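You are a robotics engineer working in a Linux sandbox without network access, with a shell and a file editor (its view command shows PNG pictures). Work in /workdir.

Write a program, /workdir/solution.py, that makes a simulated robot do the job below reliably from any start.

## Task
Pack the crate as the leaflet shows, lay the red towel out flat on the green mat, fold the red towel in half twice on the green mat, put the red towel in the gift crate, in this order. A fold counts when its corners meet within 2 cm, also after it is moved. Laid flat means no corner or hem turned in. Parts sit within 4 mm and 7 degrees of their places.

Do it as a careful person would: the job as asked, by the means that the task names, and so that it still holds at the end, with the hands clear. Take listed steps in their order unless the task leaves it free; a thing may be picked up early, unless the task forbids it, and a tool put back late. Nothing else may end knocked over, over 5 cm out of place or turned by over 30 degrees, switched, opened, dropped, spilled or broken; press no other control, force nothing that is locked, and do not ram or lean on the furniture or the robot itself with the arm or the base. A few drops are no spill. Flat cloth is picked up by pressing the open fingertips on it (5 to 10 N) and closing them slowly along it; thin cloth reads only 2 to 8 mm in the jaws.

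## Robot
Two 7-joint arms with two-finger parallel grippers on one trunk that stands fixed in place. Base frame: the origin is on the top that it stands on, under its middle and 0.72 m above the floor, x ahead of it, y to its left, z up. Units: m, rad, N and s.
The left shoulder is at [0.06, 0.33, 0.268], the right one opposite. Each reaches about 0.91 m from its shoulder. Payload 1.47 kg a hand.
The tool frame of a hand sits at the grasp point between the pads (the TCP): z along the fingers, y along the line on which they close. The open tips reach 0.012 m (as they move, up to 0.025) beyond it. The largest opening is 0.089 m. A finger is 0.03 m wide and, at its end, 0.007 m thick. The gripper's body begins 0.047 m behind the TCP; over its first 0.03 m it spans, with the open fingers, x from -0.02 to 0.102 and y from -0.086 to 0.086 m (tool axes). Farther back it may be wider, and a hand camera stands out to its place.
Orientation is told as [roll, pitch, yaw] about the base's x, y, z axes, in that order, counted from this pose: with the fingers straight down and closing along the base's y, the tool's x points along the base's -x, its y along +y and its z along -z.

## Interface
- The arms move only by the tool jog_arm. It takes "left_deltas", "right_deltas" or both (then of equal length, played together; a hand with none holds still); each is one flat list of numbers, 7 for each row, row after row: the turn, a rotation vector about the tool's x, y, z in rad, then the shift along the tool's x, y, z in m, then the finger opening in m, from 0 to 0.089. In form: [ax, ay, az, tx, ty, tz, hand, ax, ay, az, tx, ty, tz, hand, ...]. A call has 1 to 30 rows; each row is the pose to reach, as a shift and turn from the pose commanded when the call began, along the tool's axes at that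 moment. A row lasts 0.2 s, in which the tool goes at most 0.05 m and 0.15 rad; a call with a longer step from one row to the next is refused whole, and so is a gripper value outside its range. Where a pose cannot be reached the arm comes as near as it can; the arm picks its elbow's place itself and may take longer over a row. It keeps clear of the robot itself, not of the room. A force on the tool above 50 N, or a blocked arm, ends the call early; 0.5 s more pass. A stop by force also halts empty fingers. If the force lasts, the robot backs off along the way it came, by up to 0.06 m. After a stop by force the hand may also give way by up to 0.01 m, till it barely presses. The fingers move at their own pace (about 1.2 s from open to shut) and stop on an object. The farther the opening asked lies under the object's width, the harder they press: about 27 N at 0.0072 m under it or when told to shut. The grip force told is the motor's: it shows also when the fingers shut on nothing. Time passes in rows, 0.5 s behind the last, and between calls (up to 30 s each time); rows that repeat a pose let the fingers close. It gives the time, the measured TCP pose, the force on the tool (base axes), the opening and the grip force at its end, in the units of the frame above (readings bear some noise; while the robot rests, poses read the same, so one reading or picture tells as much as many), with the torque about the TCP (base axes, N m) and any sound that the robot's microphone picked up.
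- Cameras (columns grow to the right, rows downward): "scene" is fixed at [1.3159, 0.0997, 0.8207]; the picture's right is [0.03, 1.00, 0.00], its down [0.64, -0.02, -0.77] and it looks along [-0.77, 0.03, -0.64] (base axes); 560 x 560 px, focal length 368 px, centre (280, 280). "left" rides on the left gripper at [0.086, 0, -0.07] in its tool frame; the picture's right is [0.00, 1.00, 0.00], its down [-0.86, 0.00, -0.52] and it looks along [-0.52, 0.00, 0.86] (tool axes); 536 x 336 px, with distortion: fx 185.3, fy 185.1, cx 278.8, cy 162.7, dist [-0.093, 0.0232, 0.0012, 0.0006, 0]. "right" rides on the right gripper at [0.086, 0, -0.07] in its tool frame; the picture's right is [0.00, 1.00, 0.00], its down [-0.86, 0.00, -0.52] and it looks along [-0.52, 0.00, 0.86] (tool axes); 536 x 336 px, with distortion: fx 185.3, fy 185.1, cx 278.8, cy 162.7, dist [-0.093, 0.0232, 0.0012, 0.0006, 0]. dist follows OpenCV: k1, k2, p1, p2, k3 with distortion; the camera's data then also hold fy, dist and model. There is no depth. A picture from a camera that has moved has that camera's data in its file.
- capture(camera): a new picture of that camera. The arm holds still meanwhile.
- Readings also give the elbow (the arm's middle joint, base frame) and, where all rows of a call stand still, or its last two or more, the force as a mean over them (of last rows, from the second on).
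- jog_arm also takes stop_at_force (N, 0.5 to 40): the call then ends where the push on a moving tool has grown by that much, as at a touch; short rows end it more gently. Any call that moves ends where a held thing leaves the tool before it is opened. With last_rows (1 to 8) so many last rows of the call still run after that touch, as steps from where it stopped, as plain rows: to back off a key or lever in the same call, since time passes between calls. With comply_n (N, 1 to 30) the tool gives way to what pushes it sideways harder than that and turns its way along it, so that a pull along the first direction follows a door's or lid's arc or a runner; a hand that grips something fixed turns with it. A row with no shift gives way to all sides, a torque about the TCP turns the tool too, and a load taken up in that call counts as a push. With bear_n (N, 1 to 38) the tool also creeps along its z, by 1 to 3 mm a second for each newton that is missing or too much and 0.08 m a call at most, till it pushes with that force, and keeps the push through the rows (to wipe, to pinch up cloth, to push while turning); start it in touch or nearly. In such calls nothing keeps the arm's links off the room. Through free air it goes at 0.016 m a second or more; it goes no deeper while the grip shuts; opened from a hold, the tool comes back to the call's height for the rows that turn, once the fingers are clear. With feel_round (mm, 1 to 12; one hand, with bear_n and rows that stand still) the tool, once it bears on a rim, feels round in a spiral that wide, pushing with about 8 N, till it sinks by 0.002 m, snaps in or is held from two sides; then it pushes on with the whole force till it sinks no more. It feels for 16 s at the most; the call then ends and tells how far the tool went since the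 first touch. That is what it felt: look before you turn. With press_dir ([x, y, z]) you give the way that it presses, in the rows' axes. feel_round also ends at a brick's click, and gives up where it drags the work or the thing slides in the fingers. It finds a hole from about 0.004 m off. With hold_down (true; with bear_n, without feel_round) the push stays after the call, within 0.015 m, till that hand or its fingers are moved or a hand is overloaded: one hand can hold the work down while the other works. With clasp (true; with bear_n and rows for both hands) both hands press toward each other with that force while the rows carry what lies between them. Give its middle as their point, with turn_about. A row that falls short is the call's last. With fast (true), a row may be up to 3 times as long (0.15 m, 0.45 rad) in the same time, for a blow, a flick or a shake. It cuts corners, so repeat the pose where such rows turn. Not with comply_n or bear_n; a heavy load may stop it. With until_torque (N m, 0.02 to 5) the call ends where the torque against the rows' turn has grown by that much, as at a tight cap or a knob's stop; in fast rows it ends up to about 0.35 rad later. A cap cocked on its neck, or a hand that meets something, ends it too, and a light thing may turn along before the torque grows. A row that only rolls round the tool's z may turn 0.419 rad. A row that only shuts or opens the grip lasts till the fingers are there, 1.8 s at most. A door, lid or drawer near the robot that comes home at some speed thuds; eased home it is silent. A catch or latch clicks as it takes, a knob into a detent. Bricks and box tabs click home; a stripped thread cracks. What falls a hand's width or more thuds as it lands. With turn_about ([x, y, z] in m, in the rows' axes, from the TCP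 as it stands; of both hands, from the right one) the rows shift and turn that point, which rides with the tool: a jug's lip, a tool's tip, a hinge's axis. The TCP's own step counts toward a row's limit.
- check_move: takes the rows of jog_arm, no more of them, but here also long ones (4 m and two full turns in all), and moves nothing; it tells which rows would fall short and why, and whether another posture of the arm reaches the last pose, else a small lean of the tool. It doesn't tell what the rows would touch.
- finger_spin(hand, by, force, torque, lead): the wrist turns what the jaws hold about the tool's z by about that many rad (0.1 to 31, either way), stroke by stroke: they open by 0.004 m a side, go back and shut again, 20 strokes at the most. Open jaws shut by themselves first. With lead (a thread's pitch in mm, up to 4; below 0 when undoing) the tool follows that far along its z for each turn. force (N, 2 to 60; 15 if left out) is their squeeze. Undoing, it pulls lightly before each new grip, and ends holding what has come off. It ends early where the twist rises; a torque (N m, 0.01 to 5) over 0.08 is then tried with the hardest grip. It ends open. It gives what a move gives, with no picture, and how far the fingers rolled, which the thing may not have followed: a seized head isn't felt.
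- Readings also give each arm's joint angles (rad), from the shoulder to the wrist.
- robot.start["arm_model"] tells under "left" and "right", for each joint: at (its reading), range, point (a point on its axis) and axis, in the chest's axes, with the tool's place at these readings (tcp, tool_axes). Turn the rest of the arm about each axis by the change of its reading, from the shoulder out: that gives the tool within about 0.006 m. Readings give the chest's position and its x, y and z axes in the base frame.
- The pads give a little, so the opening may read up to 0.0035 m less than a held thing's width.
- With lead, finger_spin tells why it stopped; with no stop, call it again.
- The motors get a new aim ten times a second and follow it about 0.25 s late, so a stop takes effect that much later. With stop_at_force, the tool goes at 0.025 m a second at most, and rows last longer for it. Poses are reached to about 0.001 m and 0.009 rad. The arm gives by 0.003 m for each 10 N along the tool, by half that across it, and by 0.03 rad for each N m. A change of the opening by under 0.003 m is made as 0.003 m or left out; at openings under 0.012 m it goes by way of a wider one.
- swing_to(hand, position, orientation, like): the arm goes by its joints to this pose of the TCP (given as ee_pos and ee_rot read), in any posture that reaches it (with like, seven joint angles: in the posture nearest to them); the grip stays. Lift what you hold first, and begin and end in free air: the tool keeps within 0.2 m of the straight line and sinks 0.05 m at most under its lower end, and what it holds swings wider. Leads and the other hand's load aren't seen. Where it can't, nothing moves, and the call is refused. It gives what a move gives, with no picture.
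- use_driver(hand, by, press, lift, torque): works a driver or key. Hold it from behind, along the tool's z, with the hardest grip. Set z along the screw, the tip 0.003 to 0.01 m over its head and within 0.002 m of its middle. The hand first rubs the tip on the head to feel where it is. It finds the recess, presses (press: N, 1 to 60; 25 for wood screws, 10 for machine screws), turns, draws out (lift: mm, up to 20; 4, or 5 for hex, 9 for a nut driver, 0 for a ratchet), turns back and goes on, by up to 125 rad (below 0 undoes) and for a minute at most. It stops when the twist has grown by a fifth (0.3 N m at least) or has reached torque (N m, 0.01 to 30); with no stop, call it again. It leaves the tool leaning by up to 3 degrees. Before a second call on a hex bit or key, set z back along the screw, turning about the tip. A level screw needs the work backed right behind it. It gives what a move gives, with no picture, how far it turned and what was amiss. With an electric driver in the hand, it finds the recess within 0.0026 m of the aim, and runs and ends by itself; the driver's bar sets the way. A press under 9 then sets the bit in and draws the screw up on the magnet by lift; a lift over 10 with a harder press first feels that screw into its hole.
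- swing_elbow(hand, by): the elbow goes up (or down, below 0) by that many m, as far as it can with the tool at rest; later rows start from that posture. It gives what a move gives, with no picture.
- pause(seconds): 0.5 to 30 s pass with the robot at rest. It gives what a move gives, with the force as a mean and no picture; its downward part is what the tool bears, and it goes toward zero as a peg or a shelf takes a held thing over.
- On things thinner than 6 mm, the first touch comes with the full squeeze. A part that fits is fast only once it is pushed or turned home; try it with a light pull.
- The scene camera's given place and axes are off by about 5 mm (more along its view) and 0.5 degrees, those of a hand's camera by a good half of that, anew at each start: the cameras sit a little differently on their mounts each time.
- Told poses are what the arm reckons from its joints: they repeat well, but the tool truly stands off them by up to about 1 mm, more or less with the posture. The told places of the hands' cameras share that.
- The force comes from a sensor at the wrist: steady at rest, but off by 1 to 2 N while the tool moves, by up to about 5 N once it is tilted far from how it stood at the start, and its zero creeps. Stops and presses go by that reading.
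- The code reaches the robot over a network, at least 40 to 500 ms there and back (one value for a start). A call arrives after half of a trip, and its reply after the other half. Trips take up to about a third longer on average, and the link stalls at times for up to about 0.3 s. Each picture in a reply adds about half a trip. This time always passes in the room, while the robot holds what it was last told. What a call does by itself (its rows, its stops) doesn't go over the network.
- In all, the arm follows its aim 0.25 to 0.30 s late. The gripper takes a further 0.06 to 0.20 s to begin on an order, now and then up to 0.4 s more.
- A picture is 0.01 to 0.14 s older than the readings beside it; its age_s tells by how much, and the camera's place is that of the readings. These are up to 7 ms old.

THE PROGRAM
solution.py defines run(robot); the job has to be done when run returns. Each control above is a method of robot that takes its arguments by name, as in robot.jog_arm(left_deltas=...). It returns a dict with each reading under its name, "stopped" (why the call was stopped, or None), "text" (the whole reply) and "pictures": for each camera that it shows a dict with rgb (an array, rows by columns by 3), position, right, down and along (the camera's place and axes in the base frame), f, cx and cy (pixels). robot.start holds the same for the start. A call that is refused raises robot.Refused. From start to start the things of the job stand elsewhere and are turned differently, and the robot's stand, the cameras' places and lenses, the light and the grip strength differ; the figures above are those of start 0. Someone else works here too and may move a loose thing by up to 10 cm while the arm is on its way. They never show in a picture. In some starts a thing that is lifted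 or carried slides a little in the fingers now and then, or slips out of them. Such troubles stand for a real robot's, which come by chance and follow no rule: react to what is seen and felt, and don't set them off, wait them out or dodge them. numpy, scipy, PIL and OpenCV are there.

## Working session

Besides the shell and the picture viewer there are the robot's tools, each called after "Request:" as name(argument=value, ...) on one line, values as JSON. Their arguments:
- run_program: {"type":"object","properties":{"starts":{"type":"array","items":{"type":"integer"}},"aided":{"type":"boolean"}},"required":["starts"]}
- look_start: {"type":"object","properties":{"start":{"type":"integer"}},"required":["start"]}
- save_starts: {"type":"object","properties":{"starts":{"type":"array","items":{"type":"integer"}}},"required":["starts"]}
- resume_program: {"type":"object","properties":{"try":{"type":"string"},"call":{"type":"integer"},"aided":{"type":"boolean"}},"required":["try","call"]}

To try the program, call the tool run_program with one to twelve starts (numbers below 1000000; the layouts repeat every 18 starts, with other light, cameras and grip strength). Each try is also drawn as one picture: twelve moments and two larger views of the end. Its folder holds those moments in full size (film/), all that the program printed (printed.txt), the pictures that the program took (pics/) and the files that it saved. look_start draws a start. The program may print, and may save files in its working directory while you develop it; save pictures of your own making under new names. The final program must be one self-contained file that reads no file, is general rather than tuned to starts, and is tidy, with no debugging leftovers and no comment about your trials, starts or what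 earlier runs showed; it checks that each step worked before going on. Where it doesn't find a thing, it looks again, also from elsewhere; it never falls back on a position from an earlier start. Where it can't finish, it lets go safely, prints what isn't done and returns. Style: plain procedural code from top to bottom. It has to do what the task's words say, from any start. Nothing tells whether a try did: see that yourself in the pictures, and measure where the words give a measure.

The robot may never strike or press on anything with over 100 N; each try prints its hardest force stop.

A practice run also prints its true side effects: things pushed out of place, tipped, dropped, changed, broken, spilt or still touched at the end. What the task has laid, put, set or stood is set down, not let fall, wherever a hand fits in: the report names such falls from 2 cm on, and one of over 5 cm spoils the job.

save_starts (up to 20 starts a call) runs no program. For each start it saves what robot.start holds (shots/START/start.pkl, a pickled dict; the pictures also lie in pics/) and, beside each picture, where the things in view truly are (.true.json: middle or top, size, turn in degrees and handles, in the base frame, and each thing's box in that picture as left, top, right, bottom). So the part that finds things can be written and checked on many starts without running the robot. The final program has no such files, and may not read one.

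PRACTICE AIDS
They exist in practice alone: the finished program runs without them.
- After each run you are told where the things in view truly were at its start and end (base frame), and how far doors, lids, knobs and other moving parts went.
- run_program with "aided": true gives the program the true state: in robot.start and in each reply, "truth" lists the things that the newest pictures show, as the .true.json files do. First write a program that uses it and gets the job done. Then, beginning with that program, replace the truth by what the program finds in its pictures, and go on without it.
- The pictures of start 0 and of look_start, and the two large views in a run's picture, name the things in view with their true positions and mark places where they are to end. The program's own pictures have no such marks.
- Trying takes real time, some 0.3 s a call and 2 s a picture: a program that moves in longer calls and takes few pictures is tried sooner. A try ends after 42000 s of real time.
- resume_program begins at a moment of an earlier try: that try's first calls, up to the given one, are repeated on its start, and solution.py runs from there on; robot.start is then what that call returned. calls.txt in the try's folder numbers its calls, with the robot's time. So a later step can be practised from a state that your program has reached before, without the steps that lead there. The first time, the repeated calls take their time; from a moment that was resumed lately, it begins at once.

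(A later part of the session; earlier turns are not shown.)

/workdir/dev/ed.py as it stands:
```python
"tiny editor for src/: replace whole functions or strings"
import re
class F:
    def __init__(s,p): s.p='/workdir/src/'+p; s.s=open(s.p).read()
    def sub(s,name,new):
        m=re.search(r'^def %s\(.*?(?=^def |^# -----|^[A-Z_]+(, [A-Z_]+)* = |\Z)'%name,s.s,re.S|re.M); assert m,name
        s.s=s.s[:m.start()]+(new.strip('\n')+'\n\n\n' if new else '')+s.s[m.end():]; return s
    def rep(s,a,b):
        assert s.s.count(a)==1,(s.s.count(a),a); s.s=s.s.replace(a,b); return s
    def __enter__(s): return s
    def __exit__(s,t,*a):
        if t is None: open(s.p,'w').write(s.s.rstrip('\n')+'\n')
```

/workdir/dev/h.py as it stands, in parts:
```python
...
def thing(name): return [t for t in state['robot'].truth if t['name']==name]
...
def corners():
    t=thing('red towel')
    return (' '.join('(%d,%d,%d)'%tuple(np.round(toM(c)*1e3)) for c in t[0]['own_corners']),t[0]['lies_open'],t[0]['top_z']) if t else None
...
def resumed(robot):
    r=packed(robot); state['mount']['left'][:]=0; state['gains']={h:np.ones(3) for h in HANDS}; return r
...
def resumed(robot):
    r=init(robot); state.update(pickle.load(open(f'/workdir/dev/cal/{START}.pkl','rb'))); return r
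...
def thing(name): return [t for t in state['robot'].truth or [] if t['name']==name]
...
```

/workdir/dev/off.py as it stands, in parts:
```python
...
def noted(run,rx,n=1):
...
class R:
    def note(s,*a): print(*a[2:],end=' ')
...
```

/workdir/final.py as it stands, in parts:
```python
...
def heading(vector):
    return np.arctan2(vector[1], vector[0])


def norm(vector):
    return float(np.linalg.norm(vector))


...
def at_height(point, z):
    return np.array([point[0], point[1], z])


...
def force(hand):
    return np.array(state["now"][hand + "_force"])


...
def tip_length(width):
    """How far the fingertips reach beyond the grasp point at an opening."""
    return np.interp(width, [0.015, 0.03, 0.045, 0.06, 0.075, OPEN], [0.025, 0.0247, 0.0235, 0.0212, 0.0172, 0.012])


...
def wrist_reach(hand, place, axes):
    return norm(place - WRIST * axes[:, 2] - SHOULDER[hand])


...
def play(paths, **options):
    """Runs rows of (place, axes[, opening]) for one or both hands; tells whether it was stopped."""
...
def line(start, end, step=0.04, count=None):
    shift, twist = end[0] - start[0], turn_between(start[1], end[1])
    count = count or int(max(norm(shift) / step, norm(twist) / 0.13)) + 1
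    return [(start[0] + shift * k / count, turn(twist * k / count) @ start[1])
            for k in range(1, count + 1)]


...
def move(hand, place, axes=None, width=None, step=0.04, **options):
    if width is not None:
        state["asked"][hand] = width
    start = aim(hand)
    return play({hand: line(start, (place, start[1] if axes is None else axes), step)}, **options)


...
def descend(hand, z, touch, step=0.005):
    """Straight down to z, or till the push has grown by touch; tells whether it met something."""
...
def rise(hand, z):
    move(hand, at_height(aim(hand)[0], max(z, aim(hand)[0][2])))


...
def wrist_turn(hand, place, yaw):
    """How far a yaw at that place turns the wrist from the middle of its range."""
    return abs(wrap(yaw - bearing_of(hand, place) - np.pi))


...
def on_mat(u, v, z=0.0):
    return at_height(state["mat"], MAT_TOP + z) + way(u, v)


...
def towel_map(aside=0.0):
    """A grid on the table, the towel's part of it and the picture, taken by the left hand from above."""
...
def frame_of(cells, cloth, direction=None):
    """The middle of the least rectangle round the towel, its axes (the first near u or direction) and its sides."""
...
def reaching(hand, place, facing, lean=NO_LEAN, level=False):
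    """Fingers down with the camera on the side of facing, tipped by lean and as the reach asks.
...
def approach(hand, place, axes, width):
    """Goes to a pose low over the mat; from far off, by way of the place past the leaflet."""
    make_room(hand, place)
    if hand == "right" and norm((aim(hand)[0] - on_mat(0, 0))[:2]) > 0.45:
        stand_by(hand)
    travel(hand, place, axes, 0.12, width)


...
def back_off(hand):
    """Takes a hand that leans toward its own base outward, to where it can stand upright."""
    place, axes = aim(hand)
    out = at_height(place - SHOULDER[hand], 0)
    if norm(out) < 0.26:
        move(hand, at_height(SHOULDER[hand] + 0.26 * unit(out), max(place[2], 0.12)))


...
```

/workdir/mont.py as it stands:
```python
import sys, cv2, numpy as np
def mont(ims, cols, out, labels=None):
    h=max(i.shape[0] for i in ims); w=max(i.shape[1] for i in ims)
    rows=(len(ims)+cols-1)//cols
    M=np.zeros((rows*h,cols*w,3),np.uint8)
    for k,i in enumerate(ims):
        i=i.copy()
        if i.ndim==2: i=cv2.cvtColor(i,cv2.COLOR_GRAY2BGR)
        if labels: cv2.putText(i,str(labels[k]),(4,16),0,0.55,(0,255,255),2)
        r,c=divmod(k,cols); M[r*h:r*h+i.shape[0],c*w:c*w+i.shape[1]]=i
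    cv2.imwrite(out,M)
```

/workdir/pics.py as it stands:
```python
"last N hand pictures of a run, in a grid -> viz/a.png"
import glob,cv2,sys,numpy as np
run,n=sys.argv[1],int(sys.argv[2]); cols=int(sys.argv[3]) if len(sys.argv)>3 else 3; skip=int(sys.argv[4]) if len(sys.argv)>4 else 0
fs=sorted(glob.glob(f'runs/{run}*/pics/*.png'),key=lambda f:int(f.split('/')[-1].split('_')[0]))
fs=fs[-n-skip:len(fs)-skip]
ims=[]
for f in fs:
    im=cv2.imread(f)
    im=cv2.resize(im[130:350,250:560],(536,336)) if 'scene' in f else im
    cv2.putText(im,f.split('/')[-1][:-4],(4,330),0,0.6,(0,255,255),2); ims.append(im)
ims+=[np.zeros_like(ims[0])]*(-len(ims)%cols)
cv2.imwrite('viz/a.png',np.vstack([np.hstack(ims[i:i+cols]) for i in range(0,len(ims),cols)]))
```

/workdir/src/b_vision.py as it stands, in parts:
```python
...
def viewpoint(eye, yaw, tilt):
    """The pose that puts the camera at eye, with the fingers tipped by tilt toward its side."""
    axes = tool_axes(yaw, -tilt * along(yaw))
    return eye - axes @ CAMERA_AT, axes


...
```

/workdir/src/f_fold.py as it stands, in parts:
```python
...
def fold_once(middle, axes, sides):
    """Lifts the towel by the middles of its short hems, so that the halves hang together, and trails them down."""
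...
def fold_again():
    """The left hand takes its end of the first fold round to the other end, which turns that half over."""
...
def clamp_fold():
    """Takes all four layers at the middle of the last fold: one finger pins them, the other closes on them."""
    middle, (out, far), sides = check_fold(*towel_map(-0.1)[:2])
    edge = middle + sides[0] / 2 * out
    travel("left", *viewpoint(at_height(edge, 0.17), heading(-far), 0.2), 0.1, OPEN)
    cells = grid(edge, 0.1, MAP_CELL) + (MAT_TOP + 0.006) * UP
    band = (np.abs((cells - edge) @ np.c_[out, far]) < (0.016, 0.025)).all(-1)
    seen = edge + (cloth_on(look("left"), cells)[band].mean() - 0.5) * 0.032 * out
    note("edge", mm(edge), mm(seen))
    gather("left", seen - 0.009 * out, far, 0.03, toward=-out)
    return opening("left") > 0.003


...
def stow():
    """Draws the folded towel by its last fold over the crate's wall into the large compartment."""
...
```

```bash
cd /workdir; grep '^#' runs/129*/log.txt | cut -c1-200; python pics.py 129 12 4; python -c "
import cv2; a=cv2.imread('viz/a.png'); cv2.imwrite('viz/a.png',cv2.resize(a,None,fx=0.7,fy=0.7))"
```

```text
# map ('(181,176,1) (-212,163,1) (-206,-107,11) (189,-97,14)', 1.0, 0.017)
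# spread (-13,34,0) [0.3938 0.2758] 1.0 [0.0034 0.0039 0.006  0.0068]
# spread (-13,34,0) [0.3938 0.2758] 1.0 [0.0034 0.0039 0.006  0.0068]
# FLAT ('(181,176,1) (-212,163,1) (-206,-107,11) (189,-97,14)', 1.0, 0.017)
# gathered left (166,39,0) 0.0024 28.2
# gathered right (-192,29,0) 0.0024 27.8
# ONCE ('(178,85,4) (-217,74,3) (-218,76,1) (179,82,1)', 0.49, 0.028)
# swept 2.9 ('(-190,122,2) (-28,-49,3) (-28,-47,1) (4,4,4)', 61) 
# swept 3.171592653589793 ('(-226,74,5) (8,-2,3) (8,2,1) (2,5,9)', 11) 
# crate [  35.6935  659.0895 5499.3409] 0.87
# map ('(-226,75,5) (-218,72,3) (-218,76,1) (-223,78,8)', 0.26, 0.02)
# FOLD (-122,16,0) [0.0031 0.0013] 0.996 [0.0041 0.0111 0.0026 0.0029] ('(-226,75,5) (8,-3,3) (8,1,1) (3,3,8)', 9)
# TROUBLE a hand would come too near its own base ('(-226,75,5) (-218,72,3) (-218,76,1) (-223,78,8)', 0.26, 0.02)
# crate [  35.9253  658.6836 5499.07  ] 0.98
# map ('(-226,75,5) (-218,72,3) (-218,76,1) (-223,78,8)', 0.26, 0.02)
# spread (-123,16,0) [0.199  0.1397] 0.987 [0.0044 0.0103 0.004  0.0037]
# map ('(-226,75,5) (-218,72,3) (-218,76,1) (-223,78,8)', 0.26, 0.02)
# gathered left (-35,-35,2) 0.0039 28.1
# lowest (-204,28,457) 0.18632124241451598 ('(-249,25,505) (-232,33,460) (-199,30,452) (-259,4,523)', 0.1, 0.678)
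# TROUBLE the towel hangs in a bunch ('(-249,25,505) (-232,33,460) (-199,30,452) (-259,4,523)', 0.1, 0.678)
# map ('(4,161,1) (-29,148,1) (-1,123,1) (-4,183,6)', 0.2, 0.061)
# spread (83,118,0) [0.2143 0.1061] 0.94 [0.0243 0.017  0.0233 0.0156]
# map ('(4,161,1) (-29,148,1) (-1,123,1) (-4,183,6)', 0.2, 0.061)
# gathered left (-19,141,2) 0.0036 27.9
# lowest (-185,-9,457) 0.23861836216435653 ('(-161,17,668) (-172,13,703) (-87,-50,492) (-190,18,690)', 0.11, 0.706)
# TROUBLE the towel hangs in a bunch ('(-161,17,668) (-172,13,703) (-87,-50,492) (-190,18,690)', 0.11, 0.706)
# map ('(162,37,48) (148,76,19) (-39,130,5) (181,62,30)', 0.24, 0.061)
# map ('(162,37,48) (148,76,19) (-39,130,5) (181,62,30)', 0.24, 0.061)
# gathered left (-30,115,2) 0.0036 18.6
# lowest (-118,31,440) 0.4282892645995838 ('(-108,33,429) (-172,45,637) (-164,17,877) (-223,16,517)', 0.1, 0.88)
# taut 0.366 ('(-293,-78,335) (-91,160,218) (-53,203,368) (-228,36,254)', 0.17, 0.391)
# laid ('(-147,-224,2) (-57,118,14) (90,35,24) (-149,-60,28)', 0.47, 0.045)
# map ('(-147,-224,2) (-55,117,14) (103,86,24) (-148,-60,28)', 0.5, 0.046)
# pair (-166,-57,2) (147,23,2) 1.0 0.5
# pair (-166,-57,2) (150,96,2) 0.95 0.27
# pair (-125,-220,2) (147,23,2) 0.89 0.6
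# hem (-166,-57,2) (150,96,2) False
# gathered left (135,86,2) 0.0021 28.4
# gathered right (-149,-64,2) 0.0024 18.4
# taut 0.391 ('(-186,-33,179) (72,219,237) (52,208,381) (-200,-59,405)', 0.18, 0.432)
# laid ('(-168,3,1) (206,88,12) (192,39,2) (-134,-132,10)', 0.57, 0.042)
# map ('(-168,3,1) (206,88,12) (185,37,19) (-139,-129,16)', 0.6, 0.037)
# spread (40,-43,0) [0.3884 0.1804] 0.929 [0.0045 0.0157 0.004  0.0061]
# pair (-173,-2,2) (211,89,2) 0.99 0.19
# hem (-173,-2,2) (211,89,2) True
# gathered left (198,71,2) 0.0024 18.8
# gathered right (-153,-12,2) 0.0024 28.0
# taut 0.376 ('(-199,-19,327) (155,117,346) (158,123,91) (-187,-23,95)', 0.08, 0.35)
# laid ('(-205,-75,3) (175,-62,21) (177,172,13) (-206,165,5)', 0.88, 0.026)
# map ('(-203,-107,9) (184,-101,1) (177,172,13) (-206,165,5)', 1.0, 0.016)
# spread (-12,35,0) [0.3926 0.2748] 1.001 [0.0095 0.0046 0.0015 0.006 ]
# spread (-12,35,0) [0.3926 0.2748] 1.001 [0.0095 0.0046 0.0015 0.006 ]
# FLAT ('(-203,-107,9) (184,-101,1) (177,172,13) (-206,165,5)', 1.0, 0.016)
# gathered left (166,38,0) 0.0024 28.0
# gathered right (-191,32,0) 0.0024 28.0
# ONCE ('(-216,75,1) (175,76,12) (174,78,16) (-210,69,4)', 0.49, 0.028)
# swept 2.9 ('(-216,75,1) (35,51,2) (28,49,1) (-1,-9,3)', 70) 
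# swept 3.171592653589793 ('(-216,75,1) (-4,2,3) (-10,-1,3) (-4,-8,3)', 10) 
# crate [  35.4824  658.9605 5498.5803] 0.87
# map ('(-216,75,1) (-219,78,3) (-225,76,3) (-219,68,3)', 0.26, 0.022)
# FOLD (-123,15,0) [0.0017 0.0027] 0.995 [0.0088 0.008  0.0052 0.0073] ('(-216,75,1) (-3,3,3) (-9,1,3) (-3,-7,3)', 10)
# TROUBLE a hand would come too near its own base ('(-216,75,1) (-219,78,3) (-225,76,3) (-219,68,3)', 0.26, 0.022)
# crate [  35.8044  658.9147 5498.8173] 0.98
# map ('(-216,75,1) (-219,78,3) (-225,76,3) (-219,68,3)', 0.26, 0.022)
# spread (-124,14,0) [0.1974 0.1418] 0.986 [0.0067 0.0117 0.0052 0.0077]
# map ('(-216,75,1) (-219,78,3) (-225,76,3) (-219,68,3)', 0.26, 0.022)
# gathered left (-214,67,2) 0.0048 27.4
# lowest (-162,20,428) 0.20810560246182708 ('(-169,15,637) (-162,18,642) (-160,16,646) (-171,13,628)', 0.08, 0.649)
# TROUBLE the towel hangs in a bunch ('(-169,15,637) (-162,18,642) (-160,16,646) (-171,13,628)', 0.08, 0.649)
# map ('(181,54,12) (173,72,10) (166,78,5) (171,45,14)', 0.18, 0.051)
# map ('(181,54,12) (173,72,10) (166,78,5) (171,45,14)', 0.18, 0.051)
# gathered left (59,97,2) 0.0048 3.2
# lowest (-216,1,453) 0.22845823349770933 ('(-216,-22,601) (-173,-61,486) (-209,-59,503) (-218,-27,546)', 0.1, 0.684)
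# TROUBLE the towel hangs in a bunch ('(-216,-22,601) (-173,-61,486) (-209,-59,503) (-218,-27,546)', 0.1, 0.684)
# map ('(140,85,4) (-3,123,1) (12,115,1) (64,69,1)', 0.22, 0.05)
# map ('(140,85,4) (-3,123,1) (12,115,1) (64,69,1)', 0.22, 0.05)
# gathered left (2,109,2) 0.0024 17.1
# lowest (-163,-3,458) 0.4082563016968436 ('(-163,94,474) (-129,27,861) (-177,8,863) (-237,-1,476)', 0.09, 0.866)
# taut 0.358 ('(-247,-32,259) (-40,217,402) (-51,204,354) (-258,-47,273)', 0.22, 0.405)
# laid ('(-178,-129,5) (101,52,58) (91,39,11) (-188,-154,3)', 0.32, 0.061)
# map ('(-178,-130,5) (154,52,6) (80,115,18) (-188,-156,3)', 0.38, 0.052)
# pair (-125,-220,2) (157,52,2) 0.69 0.52
# pair (-125,-220,2) (78,106,2) 0.72 0.65
# map ('(-178,-130,5) (154,52,7) (80,114,18) (-188,-156,3)', 0.41, 0.035)
# spread (-16,-64,0) [0.3814 0.1196] 0.931 [0.0071 0.0099 0.0042 0.017 ]
# pair (-173,-189,2) (85,102,2) 0.89 0.65
# pair (-183,-131,2) (156,56,2) 0.59 0.68
# pair (-183,-131,2) (85,102,2) 0.9 0.65
# map ('(-178,-130,5) (154,52,7) (80,114,18) (-188,-156,3)', 0.41, 0.035)
# gathered left (141,47,2) 0.0 8.0
# gathered left (141,47,2) 0.0 22.8
# TROUBLE the left hand did not get hold of the towel ('(-178,-130,5) (123,45,39) (82,115,17) (-188,-156,3)', 0.41, 0.042)
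# map ('(-178,-130,5) (155,49,10) (81,114,17) (-188,-156,3)', 0.42, 0.036)
# spread (-15,-66,0) [0.3831 0.125 ] 0.906 [0.0092 0.0091 0.0033 0.0198]
# pair (-186,-176,2) (86,103,2) 0.9 0.63
# pair (-183,-125,2) (160,52,2) 0.63 0.65
# map ('(-178,-130,5) (155,49,10) (81,114,17) (-188,-156,3)', 0.42, 0.036)
# gathered left (-170,-168,2) 0.0027 27.8
# lowest (-212,33,465) 0.40608573790600544 ('(-175,12,859) (-227,41,467) (-201,66,493) (-152,19,863)', 0.09, 0.866)
# taut 0.426 ('(-108,217,239) (-275,-67,365) (-222,90,201) (-8,260,375)', 0.3, 0.386)
# laid ('(-28,116,12) (-125,-215,18) (-184,8,6) (134,92,30)', 0.52, 0.038)
# map ('(-7,101,11) (-125,-215,18) (-183,3,7) (178,86,17)', 0.55, 0.037)
# pair (-184,3,2) (177,103,2) 0.7 0.35
# pair (-125,-220,2) (-8,102,2) 0.84 0.43
# hem (-184,3,2) (177,103,2) False
# gathered left (167,88,2) 0.0024 27.3
# gathered right (-169,-6,2) 0.0024 20.6
# taut 0.364 ('(-10,24,261) (-188,-64,187) (-205,-59,410) (70,163,430)', 0.18, 0.435)
# laid ('(40,8,1) (-189,-6,1) (-137,-129,15) (187,-16,36)', 0.58, 0.041)
# map ('(40,8,1) (-189,-6,1) (-143,-144,7) (190,-16,31)', 0.61, 0.039)
# spread (12,-47,0) [0.3608 0.2032] 0.916 [0.0112 0.0074 0.0075 0.0082]
# pair (-121,-202,2) (206,-9,2) 0.93 0.59
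# pair (-121,-202,2) (88,85,2) 0.63 0.78
# pair (-147,-169,2) (206,-9,2) 0.96 0.41
# pair (-147,-169,2) (88,85,2) 0.82 0.5
# pair (-191,-6,2) (206,-9,2) 0.94 0.31
# pair (-191,-6,2) (88,85,2) 1.0 0.35
# hem (-191,-6,2) (206,-9,2) True
# gathered left (189,-23,2) 0.0033 12.3
# gathered right (-174,-21,2) 0.0 22.8
# gathered right (-174,-21,2) 0.0024 19.7
# taut 0.43 ('(82,118,155) (-199,-21,330) (-57,19,135) (222,143,339)', 0.21, 0.358)
# laid ('(92,118,12) (-233,-76,8) (-94,126,1) (218,-65,14)', 0.53, 0.035)
# map ('(93,119,12) (-211,-76,3) (-94,123,2) (224,-62,1)', 0.54, 0.037)
# pair (-211,-86,2) (95,120,2) 0.98 0.35
# hem (-211,-86,2) (95,120,2) False
# gathered left (92,102,2) 0.0033 13.2
# gathered right (-194,-79,2) 0.0024 18.1
# taut 0.359 ('(69,188,406) (-211,-67,412) (-214,-64,196) (73,178,191)', 0.13, 0.44)
# laid ('(194,6,12) (-147,-133,20) (-200,9,1) (170,125,10)', 0.71, 0.043)
# map ('(206,7,4) (-146,-127,8) (-200,9,1) (169,126,10)', 0.73, 0.03)
# spread (16,-21,0) [0.3879 0.2043] 0.997 [0.0083 0.0253 0.009  0.0069]
# pair (-199,10,2) (164,136,2) 1.0 0.17
# hem (-199,10,2) (164,136,2) True
# gathered left (153,117,2) 0.0027 27.9
# gathered right (-179,3,2) 0.0024 28.8
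# taut 0.361 ('(171,112,95) (-197,-14,102) (-204,-21,328) (161,120,335)', 0.09, 0.353)
# laid ('(193,169,6) (-203,167,1) (-204,-75,6) (191,-66,11)', 0.9, 0.029)
# map ('(193,169,6) (-203,167,1) (-199,-102,16) (191,-77,18)', 0.98, 0.021)
# spread (-6,33,0) [0.3941 0.2726] 1.0 [0.0097 0.0041 0.0035 0.0064]
# spread (-6,33,0) [0.3941 0.2726] 1.0 [0.0097 0.0041 0.0035 0.0064]
# FLAT ('(193,169,6) (-203,167,1) (-199,-102,16) (191,-77,18)', 0.98, 0.021)
# gathered left (173,36,0) 0.0024 27.7
# gathered right (-185,31,0) 0.0024 27.9
# ONCE ('(178,82,9) (-215,76,3) (-219,76,1) (178,80,1)', 0.49, 0.028)
# swept 2.9 ('(-184,124,2) (-31,-48,3) (-35,-47,1) (4,-4,17)', 60) 
# swept 3.171592653589793 ('(-223,75,5) (6,0,3) (4,1,1) (6,-4,21)', 21) 
# crate [  35.7072  658.6406 5498.6125] 0.87
# map ('(-223,75,6) (-218,75,3) (-219,76,1) (-217,70,21)', 0.26, 0.024)
# FOLD (-121,14,0) [0.0025 0.0019] 0.998 [0.0073 0.004  0.0031 0.0068] ('(-223,75,6) (6,0,3) (4,1,1) (6,-5,21)', 21)
# TROUBLE a hand would come too near its own base ('(-223,75,6) (-218,75,3) (-219,76,1) (-217,70,21)', 0.26, 0.024)
# crate [  35.7232  658.682  5498.6757] 1.0
# map ('(-223,75,6) (-218,75,3) (-219,76,1) (-217,70,21)', 0.26, 0.024)
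# spread (-122,14,0) [0.1977 0.1401] 0.993 [0.0045 0.0041 0.004  0.0058]
# map ('(-223,75,6) (-218,75,3) (-219,76,1) (-217,70,21)', 0.26, 0.024)
# gathered left (-207,-48,2) 0.0063 15.2
# lowest (-204,-1,429) 0.21523323067833328 ('(-222,17,531) (-201,6,524) (-198,7,516) (-218,34,541)', 0.08, 0.648)
# TROUBLE the towel hangs in a bunch ('(-222,17,531) (-201,6,524) (-198,7,516) (-218,34,541)', 0.08, 0.648)
# map ('(141,57,1) (130,76,1) (120,98,6) (152,21,1)', 0.2, 0.042)
# map ('(141,57,1) (130,76,1) (120,98,6) (152,21,1)', 0.2, 0.042)
# gathered left (31,112,2) 0.0039 27.3
# lowest (-220,-2,413) 0.23565748676763099 ('(-193,32,420) (-207,1,416) (-203,3,414) (-201,41,431)', 0.1, 0.646)
# TROUBLE the towel hangs in a bunch ('(-193,32,420) (-207,1,416) (-203,3,414) (-201,41,431)', 0.1, 0.646)
# map ('(48,57,1) (18,27,9) (19,21,9) (84,60,1)', 0.19, 0.066)
# map ('(48,57,1) (18,27,9) (19,21,9) (84,60,1)', 0.19, 0.066)
# gathered left (32,33,2) 0.0045 27.9
# lowest (-227,41,448) 0.3084970758785686 ('(-227,43,441) (-175,12,741) (-169,15,741) (-193,19,449)', 0.08, 0.8)
# taut 0.361 ('(-291,-85,367) (-49,208,352) (-49,209,359) (-287,-82,388)', 0.17, 0.392)
# laid ('(-138,-234,23) (94,41,9) (94,43,16) (-133,-229,43)', 0.27, 0.053)
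# map ('(-138,-234,23) (94,32,1) (94,50,4) (-133,-229,44)', 0.28, 0.05)
# pair (-125,-220,2) (107,-3,2) 0.62 0.67
# pair (-125,-220,2) (92,52,2) 0.73 0.56
# map ('(-123,-243,0) (94,32,1) (94,50,2) (-92,-254,-2)', 0.31, 0.05)
# pair (-208,-159,2) (110,3,2) 0.91 0.42
# pair (-208,-159,2) (93,54,2) 0.92 0.38
# hem (-208,-159,2) (93,54,2) False
# gathered left (87,37,2) 0.006 16.4
# gathered right (-190,-160,2) 0.0021 20.1
# taut 0.359 ('(-185,-55,330) (68,171,401) (73,187,408) (-161,-40,313)', 0.18, 0.455)
# laid ('(-114,-147,10) (188,-8,6) (198,6,12) (-96,-132,1)', 0.22, 0.062)
# map ('(-115,-147,11) (217,-6,2) (195,15,1) (-97,-131,1)', 0.29, 0.038)
# spread (57,-99,0) [0.3923 0.0861] 0.903 [0.0071 0.0116 0.0194 0.0076]
# pair (-118,-196,2) (198,17,2) 0.84 0.57
# pair (-142,-135,2) (198,17,2) 0.9 0.47
# hem (-142,-135,2) (198,17,2) False
# gathered left (199,-1,2) 0.0069 17.8
# gathered right (-126,-143,2) 0.0 22.9
# gathered right (-126,-143,2) 0.0 22.6
# TROUBLE the right hand did not get hold of the towel ('(-102,-174,4) (200,-13,16) (197,11,30) (-89,-129,1)', 0.28, 0.059)
# map ('(-101,-175,3) (226,-6,8) (204,10,20) (-89,-129,1)', 0.31, 0.039)
# spread (74,-89,0) [0.3818 0.095 ] 0.933 [0.0203 0.0039 0.0219 0.0113]
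# map ('(-101,-175,3) (226,-6,8) (204,10,20) (-89,-129,1)', 0.31, 0.039)
# gathered left (-100,-104,2) 0.006 19.0
# lowest (-200,-2,472) 0.3977301760181586 ('(-220,-9,811) (-158,10,472) (-196,-11,467) (-209,-16,766)', 0.08, 0.88)
# taut 0.346 ('(-12,176,310) (-222,1,133) (-290,-86,382) (-33,170,278)', 0.17, 0.392)
# laid ('(58,66,3) (-226,-31,1) (-137,-233,40) (44,79,1)', 0.53, 0.046)
# map ('(55,68,1) (-226,-31,1) (-137,-233,40) (42,86,5)', 0.55, 0.046)
# pair (-221,-81,2) (129,61,2) 0.93 0.54
# pair (-221,-81,2) (81,112,2) 1.0 0.57
# pair (-221,-81,2) (38,118,2) 1.0 0.58
# pair (-239,-43,2) (129,61,2) 0.97 0.37
# pair (-239,-43,2) (81,112,2) 0.98 0.44
# pair (-239,-43,2) (38,118,2) 0.96 0.48
# pair (-228,-4,2) (116,34,2) 0.87 0.51
# pair (-228,-4,2) (129,61,2) 0.83 0.61
# pair (-228,-4,2) (81,112,2) 1.0 0.59
# pair (-228,-4,2) (38,118,2) 1.0 0.61
# pair (-125,-220,2) (129,61,2) 0.81 0.52
# pair (-125,-220,2) (81,112,2) 0.93 0.49
# pair (-125,-220,2) (38,118,2) 0.88 0.49
# hem (-239,-43,2) (129,61,2) False
# gathered left (111,60,2) 0.0039 17.6
# gathered right (-222,-37,2) 0.0027 27.8
# taut 0.392 ('(49,181,374) (-202,-65,410) (-152,-21,193) (11,177,371)', 0.17, 0.445)
# laid ('(173,8,13) (-139,-134,17) (-120,14,8) (161,4,7)', 0.38, 0.054)
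# map ('(188,21,15) (-146,-122,2) (-120,14,8) (163,5,2)', 0.42, 0.046)
# map ('(188,21,15) (-146,-122,2) (-120,14,8) (163,5,2)', 0.42, 0.046)
# gathered left (-106,2,2) 0.0024 19.5
# lowest (-149,59,431) 0.4367632689364712 ('(-129,101,423) (-253,-30,636) (-175,10,872) (-246,-35,500)', 0.12, 0.875)
# taut 0.386 ('(-281,-67,342) (-113,130,189) (-34,221,355) (-217,-2,266)', 0.17, 0.396)
# laid ('(-124,-220,0) (-104,88,11) (105,54,9) (-153,-105,15)', 0.39, 0.051)
# map ('(-125,-221,0) (-104,87,12) (142,69,2) (-152,-106,15)', 0.39, 0.051)
# pair (-161,-110,2) (116,105,2) 0.57 0.72
# pair (-125,-220,2) (116,105,2) 0.67 0.63
# pair (-125,-220,2) (45,116,2) 0.82 0.6
# pair (-125,-220,2) (-106,90,2) 0.95 0.37
# hem (-125,-220,2) (-106,90,2) False
# gathered left (-93,77,2) 0.0024 18.4
# taut 0.311 ('(-199,-57,395) (33,149,418) (15,132,181) (-204,-28,302)', 0.15, 0.442)
# laid ('(-133,-133,1) (148,-14,23) (92,103,13) (-175,-175,12)', 0.48, 0.058)
# map ('(-137,-132,3) (133,-9,15) (92,102,14) (-174,-175,12)', 0.49, 0.037)
# pair (-181,-169,2) (91,105,2) 0.96 0.3
# hem (-181,-169,2) (91,105,2) False
# gathered left (88,87,2) 0.0024 20.6
# gathered right (-163,-168,2) 0.0 13.4
# gathered right (-163,-168,2) 0.0009 27.9
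# TROUBLE the right hand did not get hold of the towel ('(-137,-134,8) (127,-6,18) (88,86,37) (-149,-169,38)', 0.41, 0.045)
# map ('(-135,-131,2) (129,-6,16) (89,104,11) (-174,-164,21)', 0.48, 0.038)
# pair (-181,-178,2) (89,103,2) 0.94 0.4
# hem (-181,-178,2) (89,103,2) False
# gathered left (86,85,2) 0.0021 28.1
# gathered right (-165,-169,2) 0.0021 27.3
# taut 0.39 ('(-200,-46,178) (86,201,192) (92,202,423) (-198,-58,406)', 0.12, 0.43)
# laid ('(-180,25,23) (186,137,12) (222,13,30) (-132,-131,11)', 0.72, 0.046)
# map ('(-180,26,23) (189,134,12) (231,-1,12) (-131,-118,14)', 0.76, 0.034)
# spread (28,-15,0) [0.3891 0.2167] 0.983 [0.019  0.0051 0.0051 0.0076]
# pair (-195,26,2) (190,136,2) 1.0 0.21
# hem (-195,26,2) (190,136,2) False
# gathered left (180,121,2) 0.0117 28.3
# gathered right (-178,21,2) 0.0027 16.9
# taut 0.38 ('(-174,-61,425) (88,175,431) (89,184,160) (-189,-87,184)', 0.12, 0.434)
# laid ('(-108,-135,28) (209,-11,36) (140,175,1) (-206,-9,8)', 0.75, 0.039)
# map ('(-128,-128,24) (200,42,17) (140,175,1) (-206,-9,8)', 0.75, 0.027)
# spread (11,-6,0) [0.3915 0.2058] 0.998 [0.0022 0.0046 0.0025 0.0066]
# pair (-209,-16,2) (139,175,2) 0.97 0.14
# hem (-209,-16,2) (139,175,2) True
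# gathered left (131,155,2) 0.0027 19.0
# gathered right (-188,-20,2) 0.0024 27.9
# taut 0.374 ('(-192,-15,98) (151,133,106) (167,123,332) (-195,-18,331)', 0.09, 0.354)
# laid ('(-204,159,20) (178,163,16) (189,-67,7) (-200,-74,7)', 0.91, 0.032)
# TROUBLE the towel could not be laid flat ('(-204,159,20) (178,163,16) (192,-95,14) (-197,-103,15)', 0.99, 0.023)
# FAILED Trouble('the towel did not come to lie folded in the crate') [('run', 5), ('put_towel_away', 2057)]
```

View /workdir/viz/a.png

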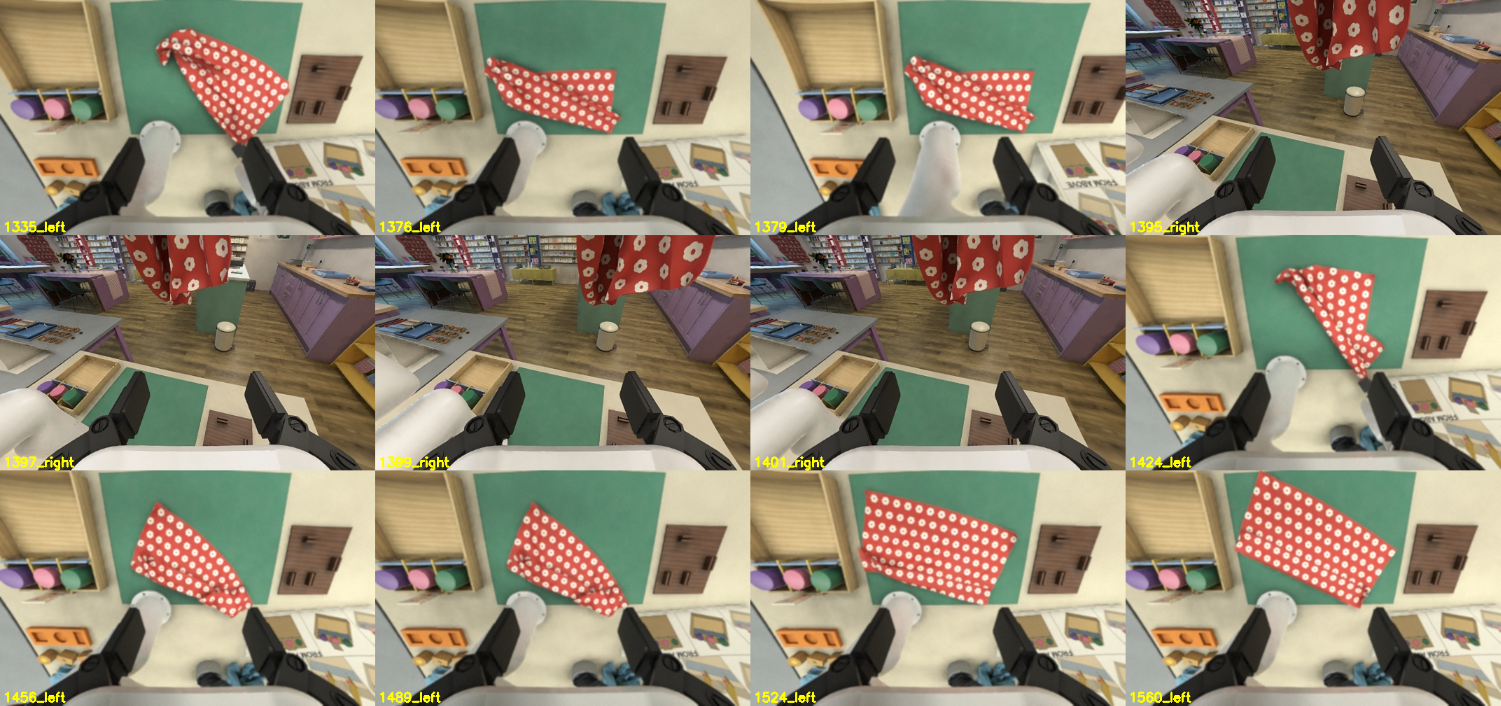

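```bash
cd /workdir; grep -n "def viewpoint" -A10 src/*.py; cat dev/off.py; grep -n -E "capture|FOLD|swept|FLAT" runs/129*/log.txt | grep -B1 -E "FOLD|swept|FLAT" | cut -c1-70; grep -c . runs/129*/calls.txt; ls runs/129*/pics/*.png | wc -l
```

```text
src/b_vision.py:39:def viewpoint(eye, yaw, tilt):
src/b_vision.py-40-    """The pose that puts the camera at eye, with the fingers tipped by tilt toward its side."""
src/b_vision.py-41-    axes = tool_axes(yaw, -tilt * along(yaw))
src/b_vision.py-42-    return eye - axes @ CAMERA_AT, axes
src/b_vision.py-43-
src/b_vision.py-44-
src/b_vision.py-45-def camera(picture):
src/b_vision.py-46-    """The camera's place and axes, corrected for how it really sits on its mount."""
src/b_vision.py-47-    (place, axes), mount = picture["told"], state["mount"][picture["hand"]]
src/b_vision.py-48-    return place + axes @ mount[:3], axes @ turn(mount[3:])
src/b_vision.py-49-
import sys; sys.path.insert(0,'/workdir')
from dev.h import *
import json,os
from mont import mont
state.update(mount={h:np.zeros(6) for h in HANDS},gains={h:np.ones(3) for h in HANDS})
def load(f):
    d=json.load(open(f[:-4]+'.json')); d['rgb']=cv2.imread(f)[:,:,::-1]
    p=prepared(d,'left' if 'left' in f else 'right'); p['file']=f; return p
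def loadrun(run): return [load(f) for f in sorted(glob.glob(f'/workdir/runs/{run}/pics/*.png')) if 'scene' not in f]
def truth(s):
    T={}
    for f in glob.glob(f'/workdir/shots/{s%18}/pics/*.true.json'):
        for t in json.load(open(f))['things']:
            p=np.array(t.get('centre',t.get('top'))); L=T.setdefault(t['name'],[])
            if not any(np.allclose(p,q) for q in L): L.append(p)
    return T
def overlay(pic,items,sc=2):
    im=cv2.resize(pic['rgb'][:,:,::-1].clip(0,255).astype(np.uint8),None,fx=sc,fy=sc,interpolation=cv2.INTER_CUBIC)
    for outline,frame,colour in items:
        v,f,q,n,w=find_edges(pic,outline,frame,colour,1.5); uv=project(pic,frame[0]+outline[:,0]@frame[1].T)
        for a,b,o in zip(uv[v],q[v],f[v]):
            cv2.circle(im,tuple(np.round((a+.5)*sc-.5).astype(int).tolist()),1,(255,0,0),-1)
            if o: cv2.circle(im,tuple(np.round((b+.5)*sc-.5).astype(int).tolist()),1,(0,0,255),-1)
    return im
def noted(run,rx,n=1):
    "for each note that matches: (line, call, files of the last n captures)"
    fs=sorted(glob.glob(f'/workdir/runs/{run}/pics/*.png'),key=lambda f:int(os.path.basename(f).split('_')[0]))[3:]; k=0; out=[]
    cal=f'/workdir/dev/cal/{run.split("start")[1]}.pkl'
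    if os.path.exists(cal): state.update(pickle.load(open(cal,'rb')))
    for l in open(f'/workdir/runs/{run}/log.txt'):
        if l[:1].isdigit(): call=int(l.split()[0]); k+=l.split()[1]=='capture'
        elif re.search(rx,l): out.append((l.strip(),call,fs[k-n:k]))
    return out
def bgr(p): return p['rgb'][:,:,::-1].clip(0,255).astype(np.uint8)
class R:
    def note(s,*a): print(*a[2:],end=' ')
state['robot']=R(); state['chance']=np.random.default_rng(0)
3:3 capture {'camera': 'left'}
7:# FLAT ('(181,176,1) (-212,163,1) (-206,-107,11) (189,-97,14)', 1.0,
53:39 capture {'camera': 'left'}
54:# swept 2.9 ('(-190,122,2) (-28,-49,3) (-28,-47,1) (4,4,4)', 61) 
56:41 capture {'camera': 'left'}
57:# swept 3.171592653589793 ('(-226,74,5) (8,-2,3) (8,2,1) (2,5,9)', 
--
66:49 capture {'camera': 'left'}
68:# FOLD (-122,16,0) [0.0031 0.0013] 0.996 [0.0041 0.0111 0.0026 0.00
--
343:262 capture {'camera': 'left'}
347:# FLAT ('(-203,-107,9) (184,-101,1) (177,172,13) (-206,165,5)', 1.
393:298 capture {'camera': 'left'}
394:# swept 2.9 ('(-216,75,1) (35,51,2) (28,49,1) (-1,-9,3)', 70) 
396:300 capture {'camera': 'left'}
397:# swept 3.171592653589793 ('(-216,75,1) (-4,2,3) (-10,-1,3) (-4,-8
--
406:308 capture {'camera': 'left'}
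408:# FOLD (-123,15,0) [0.0017 0.0027] 0.995 [0.0088 0.008  0.0052 0.0
--
911:686 capture {'camera': 'left'}
915:# FLAT ('(193,169,6) (-203,167,1) (-199,-102,16) (191,-77,18)', 0.
962:723 capture {'camera': 'left'}
963:# swept 2.9 ('(-184,124,2) (-31,-48,3) (-35,-47,1) (4,-4,17)', 60)
965:725 capture {'camera': 'left'}
966:# swept 3.171592653589793 ('(-223,75,5) (6,0,3) (4,1,1) (6,-4,21)'
--
975:733 capture {'camera': 'left'}
977:# FOLD (-121,14,0) [0.0025 0.0019] 0.998 [0.0073 0.004  0.0031 0.0
1521
125
```

```bash
cd /workdir && cat > dev/t1.py <<'E'
from off import *
ims=[]
for l,c,fs in noted('129_start201','swept 3|FLAT'):
    im=cv2.imread(fs[0]); 
    if 'FLAT' in l: im=cv2.resize(im[100:205,130:298],(536,336),interpolation=cv2.INTER_CUBIC)
    ims.append(im)
cv2.imwrite('/workdir/viz/a.png',np.vstack([np.hstack(ims[0::2]),np.hstack(ims[1::2])]))
E
cd dev && python t1.py; ls /workdir/*.md /workdir/dev/*.md /workdir/notes* 2>/dev/null
```

```text
(no output)
```

View /workdir/viz/a.png

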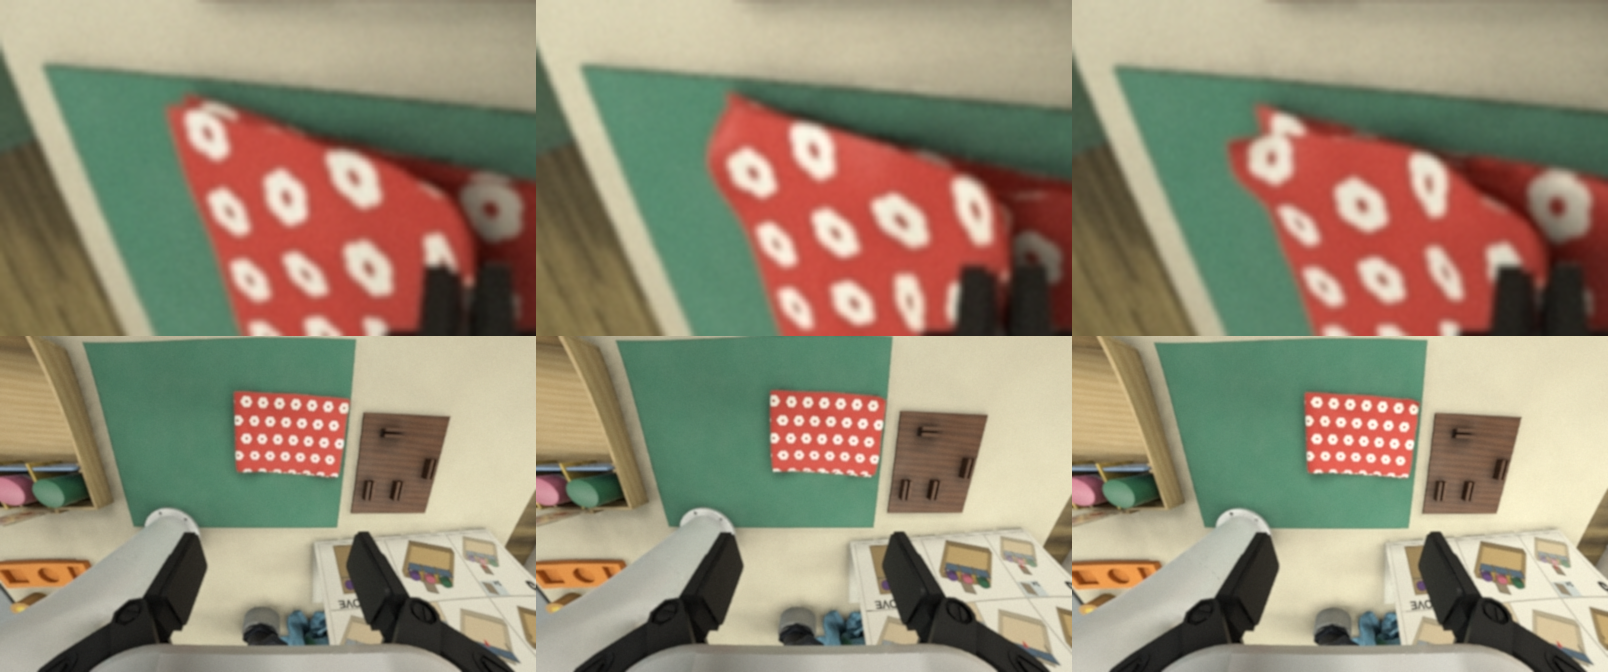

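```bash
cd /workdir && python - <<'E'
import sys; sys.path.insert(0,'dev')
from ed import F
with F('f_fold.py') as f:
    f.rep('viewpoint(at_height(edge, 0.17), heading(-far), 0.2)','viewpoint(at_height(edge, 0.2) + 0.05 * far, heading(-far), 0.1)')
E
cat > dev/t2.py <<'E'
from off import *
state['mat']=np.array([0.29,0.368,rad(135)])
for e in ((-0.022,0.02),(-0.005,0.005),(-0.04,0.03)):
    edge=on_mat(*e); far=way(-0.06,1); p=viewpoint(at_height(edge, 0.2) + 0.05 * far, heading(-far), 0.1); print(mm(p[0]),wrist_reach('left',*p))
for a in (-0.18,0.12,0.15,0.18): p=viewpoint(on_mat(a,0.02,0.36),heading(way(0,-1)),0.2); print(a,mm(p[0]),wrist_reach('left',*p),wrist_turn('left',p[0]-WRIST*p[1][:,2],heading(way(0,-1))))
E
(cd dev; python t2.py)
cat > solution.py <<'E'
import sys; sys.path.insert(0,'/workdir')
from dev.h import *
def C(): return np.array([toM(p) for p in thing('red towel')[0]['own_corners']])
def pat(hand,p,f,wait=0,slide=None):
    axes = reaching(hand, at_height(p, 0.03), way(0,1)); lowest = 0.007 * abs(axes[2, 1]) + 0.015 * abs(axes[2, 0])
    ab=lambda g: at_height(p, MAT_TOP + lowest + g) - tip_length(0) * axes[:, 2]
    if norm(aim(hand)[0]-ab(0.03))>0.1: approach(hand,ab(0.03),axes,0.0)
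    move(hand,ab(0.03),axes); move(hand,ab(0.006),step=0.01); descend(hand,ab(-0.008)[2],f,step=0.002)
    if wait: state['now']=state['robot'].pause(seconds=wait)
    note('pressed',force(hand),corners())
    if slide is not None:
        st=aim(hand); play({hand:line(st,(st[0]+slide,st[1]),0.005)},bear_n=f); note('slid',corners())
    rise(hand,ab(0.03)[2]); note('lifted',corners())
@guarded
def run(robot):
    r=resumed(robot)
    pat('left',on_mat(0.183,-0.092),3); pat('left',on_mat(0.16,-0.068),3); pat('left',on_mat(0.18,-0.05),3); pat('left',on_mat(0.183,-0.092),6,10)
    pat('left',on_mat(0.175,-0.085),3,0,way(0.012,-0.006))
    move('left',aim('left')[0]-0.06*aim('left')[1][:,2]); back_off('left')
    towel_map(0.17); towel_map(-0.17); cells,cloth,_=towel_map()
    fold_once(*frame_of(cells, cloth)); fold_again(); stow(); note('STOWED')
E
```

```text
(-20,-8,119) 0.2414081304384744
(-3,-23,119) 0.22100374056452843
(-38,2,119) 0.25960698970196544
-0.18 (-180,-50,274) 0.4135360344918103 1.2929769364103967
0.12 (120,-50,274) 0.26749458056289926 0.17329930610301858
0.15 (150,-50,274) 0.26740882653953735 0.15677932734805733
0.18 (180,-50,274) 0.2706688205020729 0.456589718399373
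```

Request:
resume_program(try="115_start201", call=271, aided=true)

```text
start 201: the program ran to its end; ended at 811 s after 107 calls; force stops 0; side effects: none; picture: runs/130_start201/film.png
truly, at the start (base frame, m): long divider middle [0.544, 0.056, 0.031], turned -135.0 degrees; short divider middle [0.47, 0.067, 0.031], turned -135.0 degrees; short divider middle [0.428, 0.11, 0.031], turned -135.0 degrees; greeting board middle [0.527, 0.166, 0.049], turned 135.0 degrees; tea tin middle [0.704, 0.18, 0.035], turned 71.0 degrees; candle tin middle [0.596, 0.281, 0.031], turned -21.0 degrees; cocoa tin middle [0.632, 0.0, 0.033], turned 160.0 degrees; red towel middle [0.345, 0.393, 0.025], its own corners [[0.369, 0.409, 0.005], [0.255, 0.412, 0.004], [0.386, 0.334, 0.051], [0.486, 0.324, 0.004]], 22% lying open; green mat top [0.29, 0.368, 0.003], turned 135.0 degrees; gift crate top [0.064, 0.686, 0.005], turned 135.0 degrees; gift crate leaflet middle [0.363, -0.118, 0.133], turned 138.0 degrees
truly, at the end (base frame, m): long divider middle [-0.004, 0.619, 0.03], turned -45.0 degrees; short divider middle [0.0, 0.567, 0.03], turned -135.0 degrees; short divider middle [-0.055, 0.623, 0.03], turned -135.0 degrees; greeting board middle [-0.065, 0.557, 0.065], turned -45.0 degrees; tea tin middle [0.024, 0.533, 0.04], turned -142.0 degrees; candle tin middle [-0.032, 0.592, 0.036], turned 119.0 degrees; cocoa tin middle [-0.087, 0.647, 0.038], turned -36.0 degrees; red towel middle [0.065, 0.691, 0.009], its own corners [[0.181, 0.672, 0.011], [0.175, 0.671, 0.008], [0.176, 0.673, 0.006], [0.18, 0.671, 0.014]], 27% lying open; green mat top [0.29, 0.368, 0.003], turned 135.0 degrees; gift crate top [0.064, 0.687, 0.005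], turned 135.0 degrees; gift crate middle [0.032, 0.655, 0.021], turned 135.0 degrees; gift crate leaflet middle [0.363, -0.118, 0.133], turned 138.0 degrees; square stamp middle [-0.29, 0.375, 0.016], turned -33.0 degrees; oblong stamp middle [-0.346, 0.431, 0.016], turned 25.0 degrees
```

```bash
cd /workdir; grep '^#' runs/130*/log.txt | cut -c1-170
```

```text
# pressed [ 0.4 -0.3  0.6] ('(181,176,1) (-212,163,1) (-206,-107,11) (189,-100,8)', 1.0, 0.014)
# lifted ('(181,176,1) (-212,163,1) (-206,-107,11) (189,-98,12)', 1.0, 0.016)
# pressed [ 0.6 -0.2  0.3] ('(181,176,1) (-212,163,1) (-206,-107,11) (189,-97,13)', 1.0, 0.017)
# lifted ('(181,176,1) (-212,163,1) (-206,-107,11) (189,-98,12)', 1.0, 0.016)
# pressed [ 0.4 -0.2  0.5] ('(181,176,1) (-212,163,1) (-206,-107,11) (189,-98,12)', 1.0, 0.016)
# lifted ('(181,176,1) (-212,163,1) (-206,-107,11) (189,-98,12)', 1.0, 0.016)
# pressed [ 0.  -1.   1.1] ('(181,176,1) (-212,163,1) (-206,-107,11) (189,-100,8)', 1.0, 0.014)
# lifted ('(181,176,1) (-212,163,1) (-206,-107,11) (189,-98,12)', 1.0, 0.016)
# pressed [-0.2 -0.5  1. ] ('(181,176,1) (-212,163,1) (-206,-107,11) (189,-100,9)', 1.0, 0.014)
# slid ('(186,171,1) (-206,160,1) (-197,-110,11) (200,-106,9)', 1.0, 0.014)
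# lifted ('(186,171,1) (-206,160,1) (-197,-110,11) (199,-102,12)', 1.0, 0.015)
# map ('(186,171,1) (-206,160,1) (-197,-110,11) (199,-102,12)', 1.0, 0.015)
# map ('(186,171,1) (-206,160,1) (-197,-110,11) (199,-102,12)', 1.0, 0.015)
# map ('(186,171,1) (-206,160,1) (-197,-110,11) (199,-102,12)', 1.0, 0.015)
# gathered left (174,34,0) 0.0024 28.1
# gathered right (-186,27,0) 0.0024 28.1
# ONCE ('(178,85,5) (-217,74,3) (-218,76,1) (179,82,1)', 0.49, 0.028)
# swept 2.9 ('(-187,125,2) (-30,-51,4) (-31,-49,1) (3,3,4)', 63) 
# swept 3.171592653589793 ('(-226,76,5) (8,-4,3) (8,0,1) (2,4,9)', 11) 
# crate [  35.8293  658.4683 5499.2162] 0.85
# map ('(-225,78,6) (-218,74,3) (-218,76,1) (-223,79,9)', 0.27, 0.023)
# FOLD (-123,15,0) [0.0017 0.0029] 0.992 [0.0049 0.0042 0.0042 0.0036] ('(-225,78,6) (7,-4,3) (7,-1,1) (1,1,9)', 10)
# edge (-24,19,0) (-27,19,0)
# gathered left (-36,19,0) 0.0048 27.9
# crate [  35.6739  658.796  5498.9188] 0.9
# FOLD (392,65,0) [0.0043 0.0097] 0.958 [0.0026 0.0116 0.004  0.0037] ('(293,136,8) (4,-5,5) (4,-3,3) (0,-1,11)', 9)
# STOWED
```

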